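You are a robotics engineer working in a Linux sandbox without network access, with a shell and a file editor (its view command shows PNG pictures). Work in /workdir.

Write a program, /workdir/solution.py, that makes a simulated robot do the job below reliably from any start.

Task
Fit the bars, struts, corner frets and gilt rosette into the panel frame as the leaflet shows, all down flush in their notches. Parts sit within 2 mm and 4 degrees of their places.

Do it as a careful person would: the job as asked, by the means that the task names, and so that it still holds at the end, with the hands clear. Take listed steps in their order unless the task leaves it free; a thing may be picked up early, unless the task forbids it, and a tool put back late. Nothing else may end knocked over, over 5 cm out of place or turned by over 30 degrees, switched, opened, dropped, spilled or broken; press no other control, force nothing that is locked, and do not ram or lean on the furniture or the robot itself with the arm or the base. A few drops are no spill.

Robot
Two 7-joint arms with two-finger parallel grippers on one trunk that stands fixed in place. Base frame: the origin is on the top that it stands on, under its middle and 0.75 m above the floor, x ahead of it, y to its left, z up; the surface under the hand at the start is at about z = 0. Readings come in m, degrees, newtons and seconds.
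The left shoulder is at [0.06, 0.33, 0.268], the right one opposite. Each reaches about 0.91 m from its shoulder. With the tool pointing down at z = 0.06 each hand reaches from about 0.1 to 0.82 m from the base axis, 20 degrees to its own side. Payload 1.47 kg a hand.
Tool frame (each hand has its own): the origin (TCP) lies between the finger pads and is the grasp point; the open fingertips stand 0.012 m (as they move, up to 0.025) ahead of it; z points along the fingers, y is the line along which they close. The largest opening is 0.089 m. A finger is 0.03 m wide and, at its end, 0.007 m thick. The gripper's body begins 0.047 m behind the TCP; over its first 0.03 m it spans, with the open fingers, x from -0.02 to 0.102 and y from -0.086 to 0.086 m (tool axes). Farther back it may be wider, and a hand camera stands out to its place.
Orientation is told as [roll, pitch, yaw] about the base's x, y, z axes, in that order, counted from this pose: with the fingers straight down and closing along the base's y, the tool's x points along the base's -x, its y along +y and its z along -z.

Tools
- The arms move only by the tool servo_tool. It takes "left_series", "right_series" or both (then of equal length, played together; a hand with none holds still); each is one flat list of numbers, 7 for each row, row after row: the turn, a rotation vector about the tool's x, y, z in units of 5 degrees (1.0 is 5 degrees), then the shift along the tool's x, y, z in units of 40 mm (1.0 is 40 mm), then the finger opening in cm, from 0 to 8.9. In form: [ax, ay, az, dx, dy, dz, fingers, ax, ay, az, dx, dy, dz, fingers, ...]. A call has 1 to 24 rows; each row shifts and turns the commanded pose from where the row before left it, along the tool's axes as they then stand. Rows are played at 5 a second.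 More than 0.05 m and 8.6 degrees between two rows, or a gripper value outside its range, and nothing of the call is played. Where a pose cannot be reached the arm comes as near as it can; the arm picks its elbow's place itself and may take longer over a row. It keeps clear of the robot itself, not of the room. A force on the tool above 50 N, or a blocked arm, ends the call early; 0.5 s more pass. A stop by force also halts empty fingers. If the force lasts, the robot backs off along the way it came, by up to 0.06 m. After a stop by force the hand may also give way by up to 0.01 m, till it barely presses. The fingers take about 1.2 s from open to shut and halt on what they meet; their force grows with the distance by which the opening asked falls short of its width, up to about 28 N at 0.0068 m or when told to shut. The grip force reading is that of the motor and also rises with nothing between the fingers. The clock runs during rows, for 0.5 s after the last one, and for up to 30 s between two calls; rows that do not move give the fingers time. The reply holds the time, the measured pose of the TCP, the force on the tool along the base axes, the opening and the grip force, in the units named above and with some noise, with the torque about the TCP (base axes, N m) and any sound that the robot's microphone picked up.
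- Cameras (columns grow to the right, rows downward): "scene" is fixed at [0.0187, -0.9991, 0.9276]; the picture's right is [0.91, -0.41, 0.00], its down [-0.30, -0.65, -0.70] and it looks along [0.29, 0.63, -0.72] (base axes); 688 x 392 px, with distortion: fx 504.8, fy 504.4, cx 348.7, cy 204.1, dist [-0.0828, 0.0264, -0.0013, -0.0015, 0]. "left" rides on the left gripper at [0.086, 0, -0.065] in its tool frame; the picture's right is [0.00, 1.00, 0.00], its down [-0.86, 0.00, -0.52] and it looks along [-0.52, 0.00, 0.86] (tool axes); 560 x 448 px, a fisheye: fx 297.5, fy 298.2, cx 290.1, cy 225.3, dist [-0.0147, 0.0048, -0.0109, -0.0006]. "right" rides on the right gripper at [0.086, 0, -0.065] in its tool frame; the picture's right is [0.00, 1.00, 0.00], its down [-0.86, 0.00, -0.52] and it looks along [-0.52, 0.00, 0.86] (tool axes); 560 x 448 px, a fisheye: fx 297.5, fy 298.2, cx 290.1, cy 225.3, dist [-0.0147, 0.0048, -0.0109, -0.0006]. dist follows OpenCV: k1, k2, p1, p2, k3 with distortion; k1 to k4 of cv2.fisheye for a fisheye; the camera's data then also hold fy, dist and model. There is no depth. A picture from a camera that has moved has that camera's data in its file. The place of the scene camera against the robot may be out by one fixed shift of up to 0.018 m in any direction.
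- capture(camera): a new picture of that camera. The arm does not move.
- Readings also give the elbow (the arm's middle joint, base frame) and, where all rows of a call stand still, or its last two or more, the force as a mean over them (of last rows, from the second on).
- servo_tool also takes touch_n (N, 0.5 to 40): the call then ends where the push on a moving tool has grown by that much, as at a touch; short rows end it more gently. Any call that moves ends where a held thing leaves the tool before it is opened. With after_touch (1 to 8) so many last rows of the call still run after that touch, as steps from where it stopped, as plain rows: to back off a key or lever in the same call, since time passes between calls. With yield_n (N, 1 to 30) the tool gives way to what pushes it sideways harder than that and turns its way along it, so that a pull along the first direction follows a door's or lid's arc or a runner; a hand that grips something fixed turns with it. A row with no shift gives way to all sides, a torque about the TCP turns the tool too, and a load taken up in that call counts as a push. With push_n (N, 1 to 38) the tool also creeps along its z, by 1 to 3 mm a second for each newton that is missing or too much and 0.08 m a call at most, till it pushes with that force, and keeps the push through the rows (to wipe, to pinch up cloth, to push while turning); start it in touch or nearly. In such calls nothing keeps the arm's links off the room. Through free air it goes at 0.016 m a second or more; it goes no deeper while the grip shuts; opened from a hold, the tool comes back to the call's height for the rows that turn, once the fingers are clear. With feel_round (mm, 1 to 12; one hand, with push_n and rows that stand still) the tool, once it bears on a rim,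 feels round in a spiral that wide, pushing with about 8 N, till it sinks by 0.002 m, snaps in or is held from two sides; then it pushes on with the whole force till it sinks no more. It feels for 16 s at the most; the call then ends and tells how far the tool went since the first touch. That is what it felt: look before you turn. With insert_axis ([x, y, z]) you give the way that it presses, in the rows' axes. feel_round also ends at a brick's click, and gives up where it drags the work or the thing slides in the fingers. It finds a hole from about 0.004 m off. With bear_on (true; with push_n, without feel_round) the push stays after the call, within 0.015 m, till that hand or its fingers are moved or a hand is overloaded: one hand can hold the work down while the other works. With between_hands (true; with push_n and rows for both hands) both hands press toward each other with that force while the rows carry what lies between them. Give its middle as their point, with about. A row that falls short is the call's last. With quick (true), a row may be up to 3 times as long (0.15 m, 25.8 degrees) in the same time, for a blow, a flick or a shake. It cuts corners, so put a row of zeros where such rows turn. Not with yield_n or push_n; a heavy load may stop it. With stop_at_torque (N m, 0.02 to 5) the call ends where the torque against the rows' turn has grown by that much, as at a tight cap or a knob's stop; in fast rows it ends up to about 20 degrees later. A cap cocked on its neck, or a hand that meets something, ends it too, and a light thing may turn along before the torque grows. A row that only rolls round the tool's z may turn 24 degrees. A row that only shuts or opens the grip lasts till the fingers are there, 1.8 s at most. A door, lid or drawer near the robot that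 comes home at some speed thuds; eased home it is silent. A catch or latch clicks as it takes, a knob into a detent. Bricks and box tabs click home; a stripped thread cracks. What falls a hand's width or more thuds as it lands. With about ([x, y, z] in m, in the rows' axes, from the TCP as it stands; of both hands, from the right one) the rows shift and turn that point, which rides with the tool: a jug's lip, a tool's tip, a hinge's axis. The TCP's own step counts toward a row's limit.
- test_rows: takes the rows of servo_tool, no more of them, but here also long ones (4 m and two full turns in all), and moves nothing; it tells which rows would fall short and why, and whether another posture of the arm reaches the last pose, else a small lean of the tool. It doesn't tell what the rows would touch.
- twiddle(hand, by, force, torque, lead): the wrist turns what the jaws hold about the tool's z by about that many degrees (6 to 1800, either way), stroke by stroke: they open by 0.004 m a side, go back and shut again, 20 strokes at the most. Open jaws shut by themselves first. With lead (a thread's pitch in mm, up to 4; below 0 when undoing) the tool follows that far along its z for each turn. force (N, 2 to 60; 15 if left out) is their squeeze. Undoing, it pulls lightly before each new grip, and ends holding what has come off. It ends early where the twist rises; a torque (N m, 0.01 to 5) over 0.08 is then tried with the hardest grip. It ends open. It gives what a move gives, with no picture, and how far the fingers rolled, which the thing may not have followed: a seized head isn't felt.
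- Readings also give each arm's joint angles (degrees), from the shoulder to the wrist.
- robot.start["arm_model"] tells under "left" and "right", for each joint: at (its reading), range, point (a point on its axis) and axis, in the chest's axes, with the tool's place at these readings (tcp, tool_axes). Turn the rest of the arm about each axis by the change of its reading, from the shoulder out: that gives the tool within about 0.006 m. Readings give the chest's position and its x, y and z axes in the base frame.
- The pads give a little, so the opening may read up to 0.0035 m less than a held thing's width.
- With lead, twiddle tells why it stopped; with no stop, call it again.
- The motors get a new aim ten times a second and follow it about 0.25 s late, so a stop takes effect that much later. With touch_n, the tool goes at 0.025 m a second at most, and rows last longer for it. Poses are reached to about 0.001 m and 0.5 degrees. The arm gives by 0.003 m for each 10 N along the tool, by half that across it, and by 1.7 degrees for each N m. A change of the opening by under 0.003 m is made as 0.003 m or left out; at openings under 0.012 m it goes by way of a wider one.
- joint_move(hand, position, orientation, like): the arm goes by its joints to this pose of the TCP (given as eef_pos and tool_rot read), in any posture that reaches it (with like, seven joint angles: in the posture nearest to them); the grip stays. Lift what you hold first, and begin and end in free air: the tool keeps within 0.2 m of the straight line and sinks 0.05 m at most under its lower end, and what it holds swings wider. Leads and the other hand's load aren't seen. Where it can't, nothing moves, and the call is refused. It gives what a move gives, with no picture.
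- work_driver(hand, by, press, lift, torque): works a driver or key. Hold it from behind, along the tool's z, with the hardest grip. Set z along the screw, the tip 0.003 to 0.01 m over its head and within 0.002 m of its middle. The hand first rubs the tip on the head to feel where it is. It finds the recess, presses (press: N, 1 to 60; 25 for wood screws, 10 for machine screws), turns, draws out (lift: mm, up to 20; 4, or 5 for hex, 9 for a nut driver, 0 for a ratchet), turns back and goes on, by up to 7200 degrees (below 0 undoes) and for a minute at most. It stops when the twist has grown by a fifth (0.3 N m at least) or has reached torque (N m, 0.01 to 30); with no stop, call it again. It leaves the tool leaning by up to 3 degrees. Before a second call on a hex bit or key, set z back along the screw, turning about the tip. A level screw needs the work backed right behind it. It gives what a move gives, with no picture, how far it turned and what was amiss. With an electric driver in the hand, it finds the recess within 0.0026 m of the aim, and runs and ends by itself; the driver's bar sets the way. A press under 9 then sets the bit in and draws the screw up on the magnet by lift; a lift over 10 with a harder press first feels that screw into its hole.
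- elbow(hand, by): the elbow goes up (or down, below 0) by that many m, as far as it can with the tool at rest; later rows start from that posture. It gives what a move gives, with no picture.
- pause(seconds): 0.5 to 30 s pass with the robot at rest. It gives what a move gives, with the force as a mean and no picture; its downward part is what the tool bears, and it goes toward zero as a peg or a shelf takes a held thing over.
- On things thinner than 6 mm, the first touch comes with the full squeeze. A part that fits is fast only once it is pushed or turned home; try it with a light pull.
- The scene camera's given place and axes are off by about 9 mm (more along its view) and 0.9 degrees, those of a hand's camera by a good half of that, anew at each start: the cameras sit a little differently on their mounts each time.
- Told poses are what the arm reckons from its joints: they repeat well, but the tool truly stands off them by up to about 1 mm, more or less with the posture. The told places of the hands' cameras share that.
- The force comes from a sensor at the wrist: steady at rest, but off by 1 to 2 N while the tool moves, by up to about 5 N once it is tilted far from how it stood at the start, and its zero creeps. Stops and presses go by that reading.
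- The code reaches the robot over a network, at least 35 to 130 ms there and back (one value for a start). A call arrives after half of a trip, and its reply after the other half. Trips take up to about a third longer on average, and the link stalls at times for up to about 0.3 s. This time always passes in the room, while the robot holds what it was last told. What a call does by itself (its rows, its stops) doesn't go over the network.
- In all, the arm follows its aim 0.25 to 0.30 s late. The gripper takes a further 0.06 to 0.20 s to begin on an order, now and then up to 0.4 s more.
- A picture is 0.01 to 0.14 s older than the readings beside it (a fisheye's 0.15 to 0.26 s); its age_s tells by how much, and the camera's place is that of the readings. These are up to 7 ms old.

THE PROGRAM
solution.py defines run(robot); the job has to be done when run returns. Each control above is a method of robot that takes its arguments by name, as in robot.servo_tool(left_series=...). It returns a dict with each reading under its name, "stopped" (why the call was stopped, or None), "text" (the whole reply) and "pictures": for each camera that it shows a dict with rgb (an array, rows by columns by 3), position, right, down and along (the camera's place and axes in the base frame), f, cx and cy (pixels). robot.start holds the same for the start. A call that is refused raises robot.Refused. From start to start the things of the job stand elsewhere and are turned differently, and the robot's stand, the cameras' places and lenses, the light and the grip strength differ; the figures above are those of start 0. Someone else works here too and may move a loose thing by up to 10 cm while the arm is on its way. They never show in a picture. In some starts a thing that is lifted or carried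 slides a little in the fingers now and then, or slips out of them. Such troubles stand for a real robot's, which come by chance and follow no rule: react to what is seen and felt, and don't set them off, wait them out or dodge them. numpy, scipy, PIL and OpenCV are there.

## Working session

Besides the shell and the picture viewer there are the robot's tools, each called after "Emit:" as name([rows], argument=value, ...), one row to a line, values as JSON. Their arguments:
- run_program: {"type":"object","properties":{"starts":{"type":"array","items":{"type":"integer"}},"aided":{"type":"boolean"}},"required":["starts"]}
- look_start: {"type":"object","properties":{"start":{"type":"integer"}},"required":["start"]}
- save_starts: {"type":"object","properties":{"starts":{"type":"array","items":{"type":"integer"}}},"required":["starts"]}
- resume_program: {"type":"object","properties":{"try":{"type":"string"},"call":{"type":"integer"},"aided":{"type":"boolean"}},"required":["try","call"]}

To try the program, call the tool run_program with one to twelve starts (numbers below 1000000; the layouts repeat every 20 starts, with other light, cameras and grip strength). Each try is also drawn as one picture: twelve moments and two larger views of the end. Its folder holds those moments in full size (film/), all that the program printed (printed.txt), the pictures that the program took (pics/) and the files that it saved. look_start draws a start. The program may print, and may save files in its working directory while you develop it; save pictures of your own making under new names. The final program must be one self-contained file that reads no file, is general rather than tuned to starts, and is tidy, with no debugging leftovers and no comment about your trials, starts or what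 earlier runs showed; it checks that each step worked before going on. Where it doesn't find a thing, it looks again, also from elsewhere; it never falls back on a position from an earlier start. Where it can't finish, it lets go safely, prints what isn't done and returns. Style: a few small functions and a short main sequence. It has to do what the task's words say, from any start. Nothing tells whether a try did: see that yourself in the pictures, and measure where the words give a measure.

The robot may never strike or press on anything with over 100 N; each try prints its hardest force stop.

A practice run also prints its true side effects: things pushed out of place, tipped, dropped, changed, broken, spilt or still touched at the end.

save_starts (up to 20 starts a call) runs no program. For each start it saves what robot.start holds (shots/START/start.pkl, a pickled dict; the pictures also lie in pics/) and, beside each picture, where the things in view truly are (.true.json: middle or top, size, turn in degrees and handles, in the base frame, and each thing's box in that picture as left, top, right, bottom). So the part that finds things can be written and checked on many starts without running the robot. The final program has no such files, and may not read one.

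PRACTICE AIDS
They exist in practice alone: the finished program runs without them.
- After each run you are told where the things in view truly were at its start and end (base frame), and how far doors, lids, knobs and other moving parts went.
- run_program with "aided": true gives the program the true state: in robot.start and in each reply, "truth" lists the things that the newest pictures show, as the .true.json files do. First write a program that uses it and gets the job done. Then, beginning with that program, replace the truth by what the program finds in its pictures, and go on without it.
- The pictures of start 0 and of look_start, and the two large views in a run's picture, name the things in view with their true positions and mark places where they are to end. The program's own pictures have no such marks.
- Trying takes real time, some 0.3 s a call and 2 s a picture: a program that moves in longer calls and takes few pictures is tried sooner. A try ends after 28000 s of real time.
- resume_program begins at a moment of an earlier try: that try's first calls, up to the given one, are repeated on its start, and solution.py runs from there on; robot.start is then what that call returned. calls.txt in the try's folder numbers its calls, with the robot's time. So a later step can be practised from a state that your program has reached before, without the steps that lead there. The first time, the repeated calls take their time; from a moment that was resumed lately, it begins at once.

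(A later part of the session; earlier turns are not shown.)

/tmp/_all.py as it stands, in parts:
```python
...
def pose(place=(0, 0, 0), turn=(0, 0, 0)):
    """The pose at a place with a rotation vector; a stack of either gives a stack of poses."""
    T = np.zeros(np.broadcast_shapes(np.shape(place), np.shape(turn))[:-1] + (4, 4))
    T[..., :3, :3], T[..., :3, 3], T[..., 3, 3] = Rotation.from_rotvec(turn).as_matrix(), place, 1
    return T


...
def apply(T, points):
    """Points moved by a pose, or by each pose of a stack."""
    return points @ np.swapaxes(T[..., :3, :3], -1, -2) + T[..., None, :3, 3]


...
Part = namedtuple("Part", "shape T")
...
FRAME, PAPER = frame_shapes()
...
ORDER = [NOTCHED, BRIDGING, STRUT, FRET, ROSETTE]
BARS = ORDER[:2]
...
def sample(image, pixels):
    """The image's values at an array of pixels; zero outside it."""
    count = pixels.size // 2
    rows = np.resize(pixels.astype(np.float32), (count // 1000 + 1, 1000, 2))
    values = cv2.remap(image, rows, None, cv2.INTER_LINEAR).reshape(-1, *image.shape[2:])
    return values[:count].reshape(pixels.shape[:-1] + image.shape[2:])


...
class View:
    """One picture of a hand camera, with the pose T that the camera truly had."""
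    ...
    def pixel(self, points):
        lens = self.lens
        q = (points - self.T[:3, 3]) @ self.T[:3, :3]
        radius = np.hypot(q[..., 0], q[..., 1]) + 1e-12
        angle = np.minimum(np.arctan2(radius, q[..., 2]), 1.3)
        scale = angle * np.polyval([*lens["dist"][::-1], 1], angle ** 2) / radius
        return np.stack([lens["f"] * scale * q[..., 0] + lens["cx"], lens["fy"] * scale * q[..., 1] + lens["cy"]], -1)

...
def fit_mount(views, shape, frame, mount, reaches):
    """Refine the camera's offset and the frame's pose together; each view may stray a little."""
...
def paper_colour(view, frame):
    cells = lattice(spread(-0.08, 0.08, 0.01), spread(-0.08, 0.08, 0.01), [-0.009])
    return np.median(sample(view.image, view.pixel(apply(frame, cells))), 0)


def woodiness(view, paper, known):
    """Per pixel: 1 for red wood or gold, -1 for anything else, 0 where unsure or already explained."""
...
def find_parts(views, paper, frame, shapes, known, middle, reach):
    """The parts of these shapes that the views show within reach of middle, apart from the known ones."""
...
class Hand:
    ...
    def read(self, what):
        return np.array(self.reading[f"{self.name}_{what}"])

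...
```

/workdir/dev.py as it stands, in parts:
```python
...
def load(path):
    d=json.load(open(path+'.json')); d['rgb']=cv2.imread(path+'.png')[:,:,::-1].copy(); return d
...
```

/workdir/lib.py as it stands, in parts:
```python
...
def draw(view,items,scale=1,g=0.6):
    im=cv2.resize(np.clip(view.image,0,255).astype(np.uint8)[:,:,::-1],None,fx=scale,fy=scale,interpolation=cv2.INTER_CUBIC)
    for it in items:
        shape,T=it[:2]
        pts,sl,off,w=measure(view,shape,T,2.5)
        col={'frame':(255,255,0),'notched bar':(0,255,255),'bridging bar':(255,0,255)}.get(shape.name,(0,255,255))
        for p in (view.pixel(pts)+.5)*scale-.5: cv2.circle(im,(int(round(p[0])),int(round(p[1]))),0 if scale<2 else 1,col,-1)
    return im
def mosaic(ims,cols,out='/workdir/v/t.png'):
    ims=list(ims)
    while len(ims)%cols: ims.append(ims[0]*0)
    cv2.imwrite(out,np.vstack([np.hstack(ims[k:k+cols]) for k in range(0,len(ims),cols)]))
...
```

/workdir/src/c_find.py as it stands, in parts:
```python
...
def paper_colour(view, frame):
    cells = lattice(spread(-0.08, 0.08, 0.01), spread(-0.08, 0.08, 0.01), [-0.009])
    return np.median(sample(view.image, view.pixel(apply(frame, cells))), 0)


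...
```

```bash
cd /workdir; ls runs/008_start5/pics | head -70 | tr '\n' ' '; cat runs/008_start5/pics/$(ls runs/008_start5/pics | grep json | head -1); grep -v '^   play' runs/008_start5/log.txt | cut -c1-250 | tail -75 | grep -v shot; grep -m1 'stopped in row' runs/008_start5/log.txt
```

```text
000_left.json 000_left.png 000_right.json 000_right.png 000_scene.json 000_scene.png 008_left.json 008_left.png 012_left.json 012_left.png 015_left.json 015_left.png 017_left.json 017_left.png 020_left.json 020_left.png 022_left.json 022_left.png 027_left.json 027_left.png 030_left.json 030_left.png 032_left.json 032_left.png 034_left.json 034_left.png 037_left.json 037_left.png 039_left.json 039_left.png 042_left.json 042_left.png 049_left.json 049_left.png 051_left.json 051_left.png 055_left.json 055_left.png 058_left.json 058_left.png 062_left.json 062_left.png 065_left.json 065_left.png 069_left.json 069_left.png 072_left.json 072_left.png 075_left.json 075_left.png 082_left.json 082_left.png 084_left.json 084_left.png 088_left.json 088_left.png 091_left.json 091_left.png 094_left.json 094_left.png 098_left.json 098_left.png 101_left.json 101_left.png 104_left.json 104_left.png 107_left.json 107_left.png 114_left.json 114_left.png {"position": [0.2931, 0.0973, 0.4045], "right": [0.002, 1.0, 0.0002], "down": [0.8559, -0.0018, 0.5171], "along": [0.5171, -0.0009, -0.8559], "f": 297.5, "cx": 290.1, "cy": 225.3, "fy": 298.2, "dist": [-0.0147, 0.0048, -0.0109, -0.0006], "model": "fisheye", "age_s": 0.171}held [-0.82 -0.19 -0.07] [-0.02 -0.74 -0.04] (np.float64(0.8618087749647609), 32) frame [-0.59  0.67  0.46] [ 0.   -0.02  0.17] (np.float64(0.7177161540167799), 645)
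held [0.22 0.15 0.22] [0.01 0.19 0.02] (np.float64(0.8628116769757859), 32) frame [-0.17 -0.17 -0.09] [-0.01  0.01  0.07] (np.float64(0.6989961570271249), 590)
down 0 height 6.8 [-0.18  0.39 -6.85]
down 0.8 height 11.8 [  0.17  -1.1  -11.85]
down -0.8 height 7.1 [ 0.53  0.59 -7.14]
down 1.5 height 7.4 [ 1.23  0.4  -7.43]
down -1.5 height 7.5 [-1.17 -0.21 -7.55]
placed [0.14 0.09 0.01] [ 0.    0.   -0.14] 0.78 69
===== strut 3.121 0.02 0.0 [ 0. -0. 23.]
pick strut moved [ 0.26 -0.79  0.01] [ 0.    0.   -0.19] 0.777 77
held [-0.13  0.14  0.04] [ 0.01 -0.46  0.08] (np.float64(0.8117797492882318), 30) frame [-0.95  1.16  0.98] [0.06 0.02 0.17] (np.float64(0.6863720219375438), 643)
held [ 0.24 -0.    0.2 ] [ 0.    0.15 -0.06] (np.float64(0.84618068131153), 29) frame [ 0.25  0.09 -0.05] [0.   0.02 0.06] (np.float64(0.7213284827857496), 567)
down 0 height 17.7 [  0.48  -0.36 -17.73]
down 0.8 height 13.6 [  0.76   0.75 -13.64]
down -0.8 height 11.5 [ -0.84  -0.34 -11.54]
down 1.5 height 10.9 [  1.66   0.07 -10.93]
down -1.5 height 3.8 [-1.55  0.28 -3.84]
placed [0.36 0.11 0.  ] [0.   0.   0.11] 0.737 67
===== strut 0.228 0.024 0.0 [ 0. -0. 20.]
pick strut moved [-0.06 -0.98  0.02] [ 0.    0.   -0.36] 0.753 78
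held [-0.29 -0.05 -0.01] [-0.   -0.47 -0.02] (np.float64(0.8069947504142179), 25) frame [ 0.76  1.34 -0.39] [ 0.06 -0.02  0.58] (np.float64(0.7275074934810749), 645)
held [0.36 0.11 0.12] [ 0.01  0.06 -0.01] (np.float64(0.7545872311299354), 27) frame [-0.05 -0.24  0.03] [ 0.01 -0.    0.01] (np.float64(0.7303976800296886), 606)
down 0 height -0.2 [0.16 0.27 0.22]
placed [ 1.19 -0.16  0.01] [0.  0.  0.3] 0.847 68
===== corner fret 4.303 0.024 0.007 [23.5 -0.  27.5]
pick corner fret moved [-0.76 -0.88 -0.01] [ 0.    0.   -0.74] 0.794 94
held [-0.16  0.09 -0.14] [ 0.   -0.34  0.02] (np.float64(0.6149447672737369), 64) frame [-0.26  0.59 -0.06] [ 0.03 -0.    0.09] (np.float64(0.6902261521050659), 469)
held [-0.17 -0.13 -0.12] [ 0.03 -0.01  0.  ] (np.float64(0.6073490436445976), 64) frame [ 0.3  -0.32  0.08] [ 0.04  0.01 -0.03] (np.float64(0.7114662162197395), 408)
down 0 height 7.5 [ 0.07 -0.24 -7.53]
placed [0.29 0.72 0.01] [-0.   -0.   -0.19] 0.807 90
===== corner fret 4.453 0.024 0.007 [23.5 -0.  27.5]
pick corner fret moved [ 0.56 -0.8   0.01] [-0.   -0.    0.13] 0.672 94
held [-0.16 -0.27  0.08] [-0.04 -0.08  0.09] (np.float64(0.8190850215005485), 64) frame [ 0.48 -0.03  0.01] [-0.01 -0.    0.06] (np.float64(0.7139690884184677), 462)
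held [-0.23 -0.15 -0.  ] [-0.01 -0.07  0.07] (np.float64(0.8344633051808041), 64) frame [ 0.37 -0.23 -0.11] [-0.    0.02 -0.02] (np.float64(0.7292017220273705), 417)
down 0 height 6.8 [-0.31 -0.33 -6.77]
placed [0.2  0.13 0.01] [-0.   -0.   -0.28] 0.822 91
===== corner fret 5.508 0.024 0.007 [23.5  0.  27.5]
pick corner fret moved [-0.11 -0.93  0.01] [-0.    0.   -0.16] 0.793 93
held [-0.48  0.53  0.02] [ 0.03 -0.23 -0.04] (np.float64(0.6377411779826995), 60) frame [ 0.83 -1.3  -0.06] [ 0.   -0.01 -0.06] (np.float64(0.7013005301996371), 472)
held [ 0.05  0.04 -0.04] [ 0.01 -0.13 -0.07] (np.float64(0.7037081143304661), 60) frame [ 0.44 -0.58  0.04] [-0.01  0.    0.07] (np.float64(0.6905899798495376), 428)
down 0 height 7.4 [ 0.39  0.21 -7.45]
placed [ 2.11 -1.04  0.03] [-0.    0.   -1.55] 0.589 88
   play 13 {'touch_n': 2.5} [346.9   3.1  62.1] err [ 0.86  0.18 19.4 ] [ 0.05  0.06 -0.08] F [ 0.1  0.1 -0.4] [-0.02  0.02  0.  ] 0.012 85.8 stopped in row 5 (left hand): the force on the tool changed by as much as was asked; the commanded pose now lies on the row's line, as far along as the tool got 
```

```bash
cd /workdir; cat >> lib.py <<'EOF'
def run_views(run, hand, numbers, mount, opening=0.089):
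    """views rebuilt from a run's saved pictures"""
    from PIL import Image
    run=glob.glob(f'/workdir/runs/{run}*')[0]; out=[]
    for n in numbers:
        lens=json.load(open(f'{run}/pics/{n:03d}_{hand}.json')); lens['rgb']=np.array(Image.open(f'{run}/pics/{n:03d}_{hand}.png').convert('RGB'))
        cam=np.eye(4); cam[:3,:3]=np.array([(0,1,0),(-.856,0,-.517),(-.517,0,.856)]).T; cam[:3,3]=(.086,0,-.065)
        told=np.eye(4); told[:3,:3]=np.array([lens[k] for k in ('right','down','along')]).T; told[:3,3]=lens['position']
        out.append(View(lens,told@inv(cam),opening,mount))
    return out
EOF
ls runs/008_start5/pics | grep right.png | tr '\n' ' '; grep -n calibrate runs/008_start5/log.txt; grep -n '^survey' runs/008_start5/log.txt | tail -1
```

```text
000_right.png 157_right.png 161_right.png 163_right.png 165_right.png 168_right.png 170_right.png 174_right.png 177_right.png 179_right.png 181_right.png 183_right.png 185_right.png 189_right.png 195_right.png 197_right.png 203_right.png 205_right.png 212_right.png 214_right.png 217_right.png 220_right.png 224_right.png 227_right.png 230_right.png 233_right.png 235_right.png 242_right.png 244_right.png 247_right.png 250_right.png 253_right.png 256_right.png 262_right.png 264_right.png 271_right.png 273_right.png 278_right.png 280_right.png 287_right.png 289_right.png 294_right.png 296_right.png 303_right.png 305_right.png 310_right.png 312_right.png 319_right.png 321_right.png 326_right.png 12:calibrate [-3.29  2.92  2.28] [388.21  23.85  25.3 ] [-0.   -0.    0.14] [0.61, 0.63, 0.71, 0.65, 0.68, 0.66]
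167:calibrate [ 2.03  4.49 -6.69] [387.86  25.45  25.57] [ 0.   -0.    0.03] [0.59, 0.62, 0.69, 0.62, 0.65, 0.68]
176:survey [('strut', array([ 492.7 , -154.61,   21.24]), array([0., 0., 1.])), ('strut', array([ 460.5 , -340.51,   21.08]), array([0., 0., 1.])), ('corner fret', array([ 403.1 , -229.96,   21.07]), array([0., 0., 1.])), ('strut', array([ 465.12, -280.49,   21.18]), array([0., 0., 1.])), ('strut', array([ 492.99, -254.57,   21.19]), array([-0.,  0.,  1.])), ('corner fret', array([ 317.16, -168.87,   20.97]), array([0., 0., 1.])), ('corner fret', array([ 379.34, -324.02,   20.99]), array([0., 0., 1.]))]
```

```bash
cd /workdir; cat > t14.py <<'EOF'
import lib
from lib import *
views=run_views('008','right',[157,161,163,165,168,170],np.zeros(6))
frame=pose((.38786,.02545,.0255))
frame,mount=fit_mount(views,PAPER,frame,np.r_[np.array([2,4.5,-6.7])*1e-3,0,0,0],(20,12,6))
frame,mount=fit_mount(views,FRAME,frame,mount,(4,3,2,1.5))
paper=paper_colour(views[1],frame)
print(mount,frame)
views=run_views('008','right',[174,177,179,181,183,185],mount)
known=[Part(FRAME,frame)]+[Part(s,frame@T) for s in BARS for T in s.places]
lib.DEBUG=True
found=find_parts(views,paper,frame,ORDER,known,frame[:3,3]+(0,-.28,0),.28)
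print([(p.shape.name,p.T[:3,3]) for p in found])
mosaic([draw(v,found) for v in views],3)
EOF
python t14.py | grep -v '^    '
```

```text
[ 0.    0.   -0.01 -0.01 -0.01 -0.01] [[ 1.   -0.   -0.    0.39]
 [ 0.    1.   -0.    0.03]
 [ 0.    0.    1.    0.03]
 [ 0.    0.    0.    1.  ]]
spot [ 320.37 -162.05   30.  ] 0.95547694 5.0
spot [ 505.37 -157.05   30.  ] 0.93338615 5.03125
spot [ 465.37 -322.05   20.  ] 0.92073184 6.0
spot [ 400.37 -232.05   30.  ] 0.92038256 6.0
spot [ 480.37 -282.05   30.  ] 0.9201695 6.0
spot [ 465.37 -257.05   30.  ] 0.9141861 6.0
spot [ 390.37 -347.05   30.  ] 0.84806114 6.0
spot [ 265.37 -302.05   30.  ] 0.83501786 4.0
spot [ 250.37 -212.05   30.  ] 0.5789785 6.0
spot [ 225.37 -322.05   30.  ] 0.5284154 4.0
spot [ 255.37 -327.05   40.  ] 0.5062559 4.0
[('corner fret', array([ 0.32, -0.17,  0.02])), ('strut', array([ 0.49, -0.15,  0.02])), ('strut', array([ 0.46, -0.34,  0.02])), ('corner fret', array([ 0.4 , -0.23,  0.02])), ('strut', array([ 0.47, -0.28,  0.02])), ('strut', array([ 0.49, -0.25,  0.02])), ('corner fret', array([ 0.38, -0.32,  0.02]))]
```

View /workdir/v/t.png

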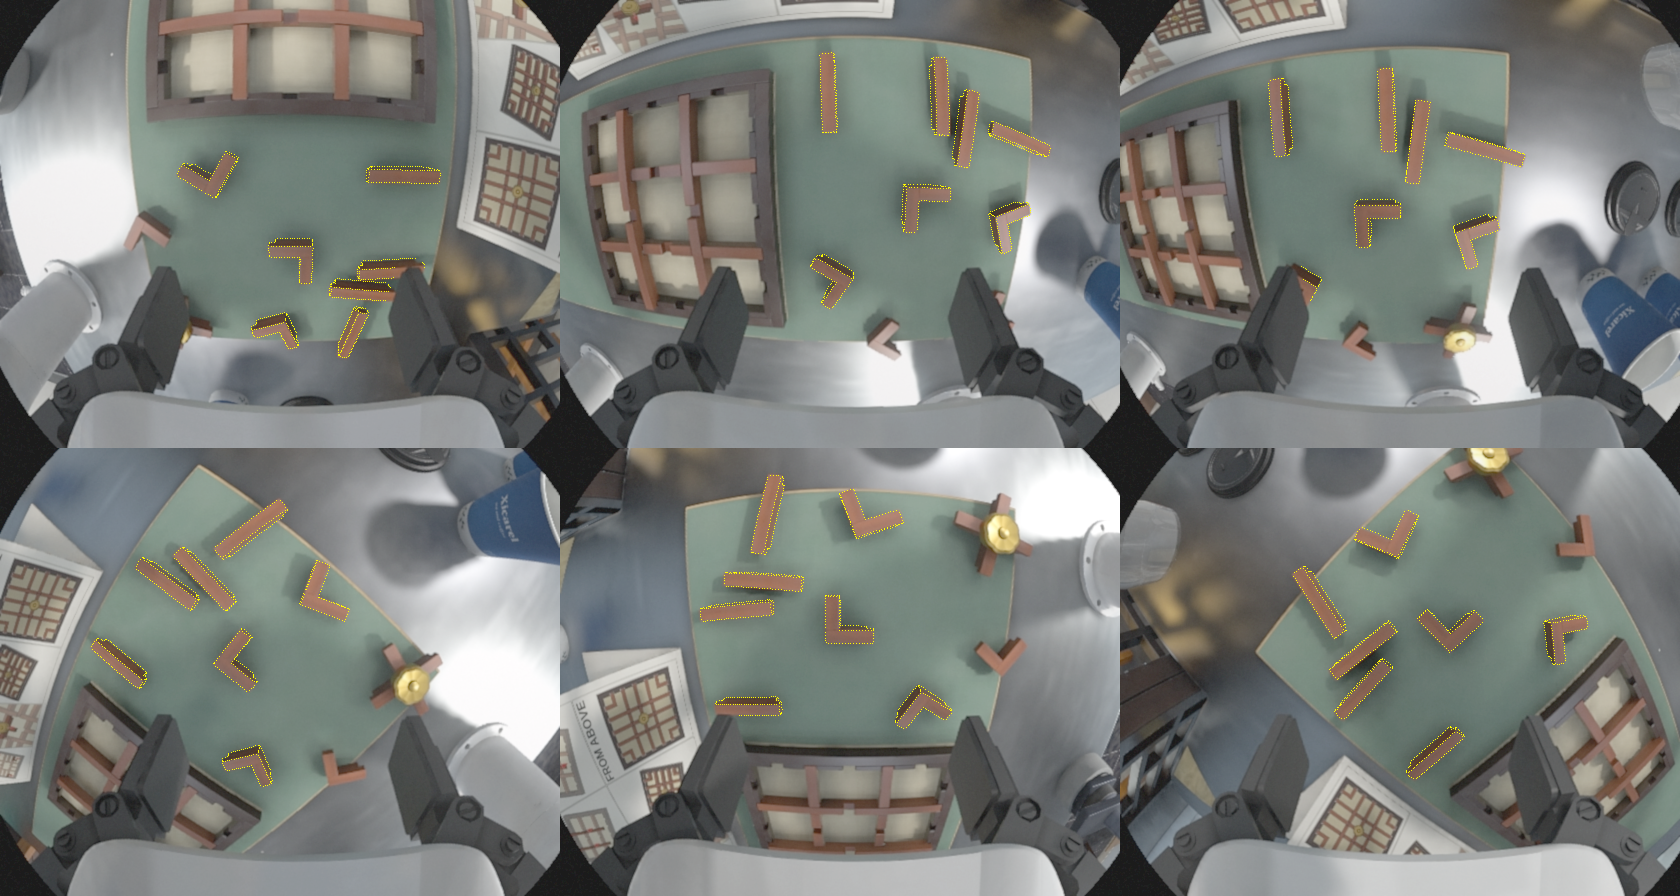

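```bash
cd /workdir; python t14.py | sed -n '/spot \[ 265/,$p' | cut -c1-150 | head -70
```

```text
spot [ 265.37 -302.05   30.  ] 0.83501786 4.0
    True corner fret [ 252.26 -325.16   21.  ] [ 0. -0.  1.] 687 0.22 0.33 414 22
    True corner fret [ 259.47 -326.87   20.99] [-0.  0.  1.] 889 0.3 0.49 431 95
    False corner fret [ 244.54 -330.12   38.78] [ 0.16 -0.97  0.2 ] 1364 0.71 0.39 410 46
    False corner fret [ 245.01 -328.7    39.03] [-0.96  0.22 -0.15] 1149 0.6 0.37 410 38
    False corner fret [ 253.17 -326.92   16.66] [ 0.45  0.01 -0.89] 1666 0.61 0.4 451 57
    False corner fret [ 252.76 -326.2    16.18] [-0.09  0.45  0.89] 1328 0.57 0.47 403 76
spot [ 250.37 -212.05   30.  ] 0.5789785 6.0
    True corner fret [ 235.25 -201.41   20.95] [ 0. -0.  1.] 1719 0.3 0.79 669 355
    False corner fret [ 216.08 -223.33   18.51] [ 0.37 -0.75  0.54] 0 0.0 0.44 594 65
    False corner fret [ 217.85 -223.95   20.93] [-0.73  0.4  -0.55] 0 0.0 0.41 578 52
    False corner fret [ 220.96 -224.97   25.45] [ 0.58 -0.59  0.56] 1663 0.3 0.36 627 51
    False corner fret [ 221.39 -225.28   26.17] [-0.61  0.56 -0.56] 1599 0.29 0.35 613 47
spot [ 225.37 -322.05   30.  ] 0.5284154 4.0
    True corner fret [ 252.19 -325.22   21.  ] [ 0. -0.  1.] 688 0.22 0.32 414 21
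    True corner fret [ 252.39 -334.03   21.01] [0. 0. 1.] 1045 0.38 0.33 422 31
    False corner fret [ 256.63 -325.9    22.56] [ 0.42 -0.22 -0.88] 1761 0.67 0.46 448 80
    False corner fret [ 255.89 -326.79   22.45] [-0.26  0.44  0.86] 1426 0.58 0.46 414 75
    False corner fret [ 249.3  -322.64   11.56] [-0.16  0.99  0.01] 1533 0.79 0.32 347 24
    False corner fret [ 250.12 -323.34   11.35] [ 1.   -0.03  0.02] 1436 0.7 0.32 388 25
spot [ 255.37 -327.05   40.  ] 0.5062559 4.0
    True corner fret [ 252.11 -325.16   20.99] [ 0. -0.  1.] 685 0.22 0.32 414 20
    True corner fret [ 259.47 -326.85   21.  ] [-0.  0.  1.] 885 0.3 0.49 432 95
    False corner fret [ 257.21 -337.84   13.68] [ 0.78 -0.21  0.58] 1573 0.62 0.41 439 59
    False corner fret [ 256.58 -337.68   14.52] [-0.15  0.79 -0.59] 1394 0.57 0.41 452 57
    False corner fret [ 242.96 -331.08   31.73] [ 0.27 -0.93  0.26] 1522 0.74 0.38 408 47
    False corner fret [ 241.24 -331.85   32.19] [-0.91  0.32 -0.25] 1246 0.65 0.37 418 41
[('corner fret', array([ 0.32, -0.17,  0.02])), ('strut', array([ 0.49, -0.15,  0.02])), ('strut', array([ 0.46, -0.34,  0.02])), ('corner fret', arra
```

```bash
cd /workdir; cat > t15.py <<'EOF'
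exec(open('t14.py').read().split('lib.DEBUG')[0])
maps=[woodiness(v,paper,known) for v in views]
mosaic([cv2.cvtColor(((m+1)*127).astype(np.uint8),cv2.COLOR_GRAY2BGR) for m in maps],3)
print(paper)
EOF
python t15.py
```

```text
[ 0.    0.   -0.01 -0.01 -0.01 -0.01] [[ 1.   -0.   -0.    0.39]
 [ 0.    1.   -0.    0.03]
 [ 0.    0.    1.    0.03]
 [ 0.    0.    0.    1.  ]]
[158.5  139.84 129.28]
```

View /workdir/v/t.png

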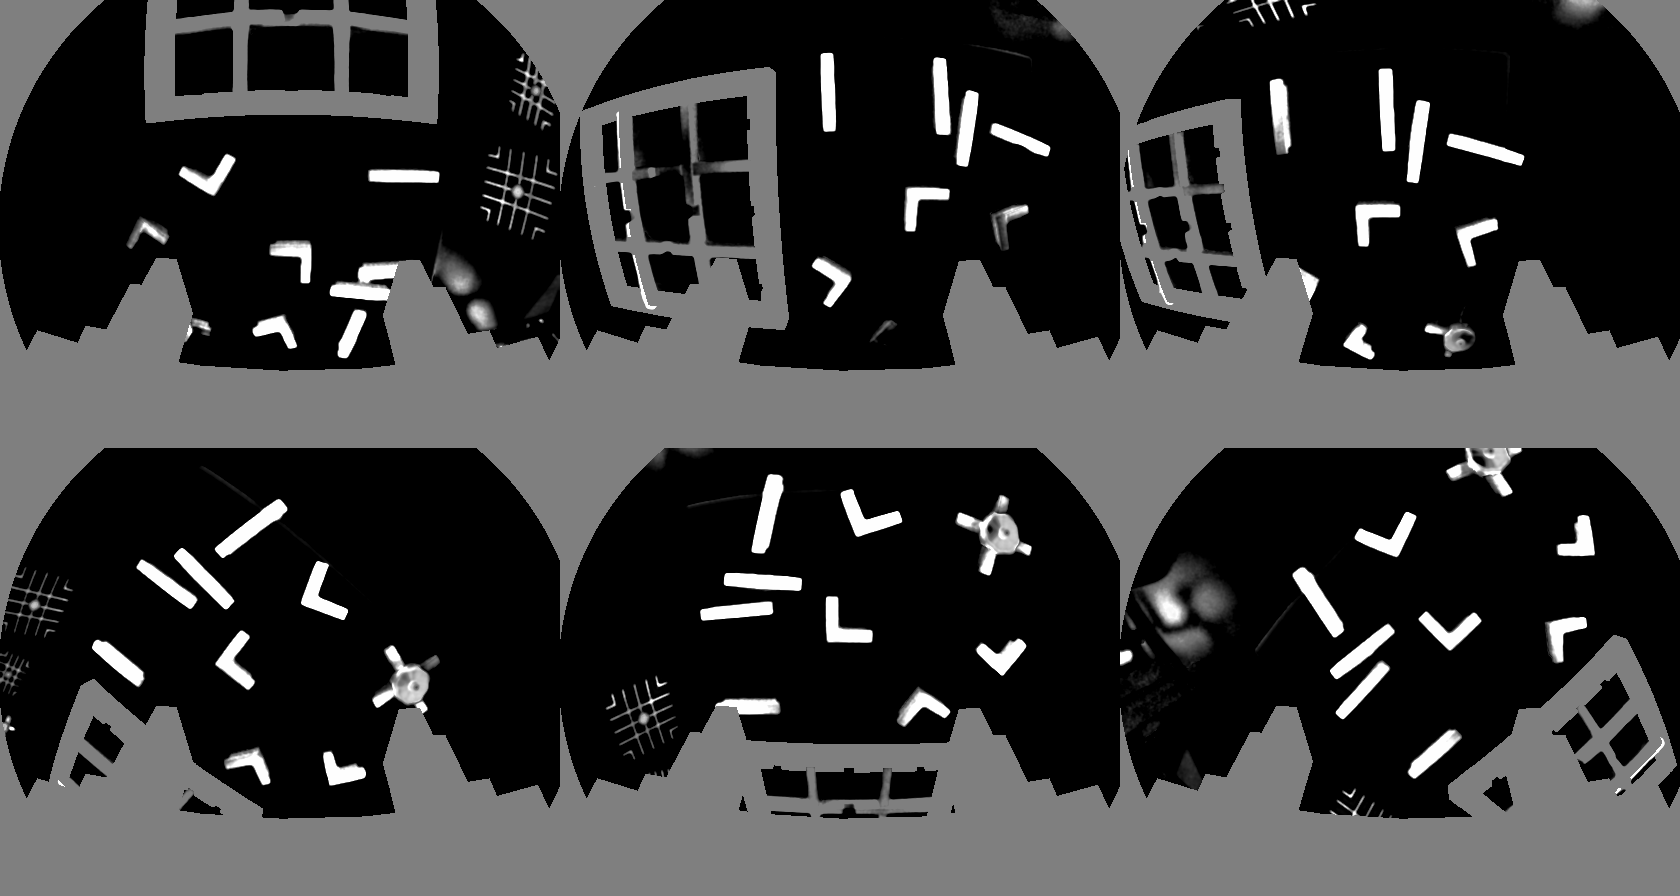

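```bash
cd /workdir; python - <<'EOF'
import re
p='src/c_find.py'; s=open(p).read()
s=s.replace('''    return np.median(sample(view.image, view.pixel(apply(frame, cells))), 0)
''','''    colours = sample(view.image, view.pixel(apply(frame, cells)))
    return np.median(colours[colours[:, 1] >= np.percentile(colours[:, 1], 60)], 0)
''')
open(p,'w').write(s)
EOF
python t15.py | tail -1;  python t14.py | sed -n '/spot \[ 2/,$p' | cut -c1-150 | head -40; python t15.py >/dev/null
```

```text
[186.   179.89 162.55]
spot [ 230.37 -207.05   20.  ] 0.91990876 6.0
    True corner fret [ 235.25 -201.41   20.95] [ 0. -0.  1.] 4808 0.79 0.79 669 407
spot [ 465.37 -257.05   30.  ] 0.9188882 6.0
    True strut [ 493.06 -254.55   21.23] [ 0. -0.  1.] 4759 0.85 0.67 629 314
    True strut [ 493.06 -254.55   21.23] [ 0. -0.  1.] 4758 0.84 0.67 629 313
spot [ 250.37 -322.05   40.  ] 0.883984 4.0
    True rosette [ 256.69 -331.19   21.02] [-0.  0.  1.] 4980 0.56 0.67 627 316
    True rosette [ 256.69 -331.19   21.01] [-0. -0.  1.] 4979 0.56 0.67 627 316
[('corner fret', array([ 0.32, -0.17,  0.02])), ('strut', array([ 0.49, -0.15,  0.02])), ('strut', array([ 0.47, -0.28,  0.02])), ('corner fret', arra
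```

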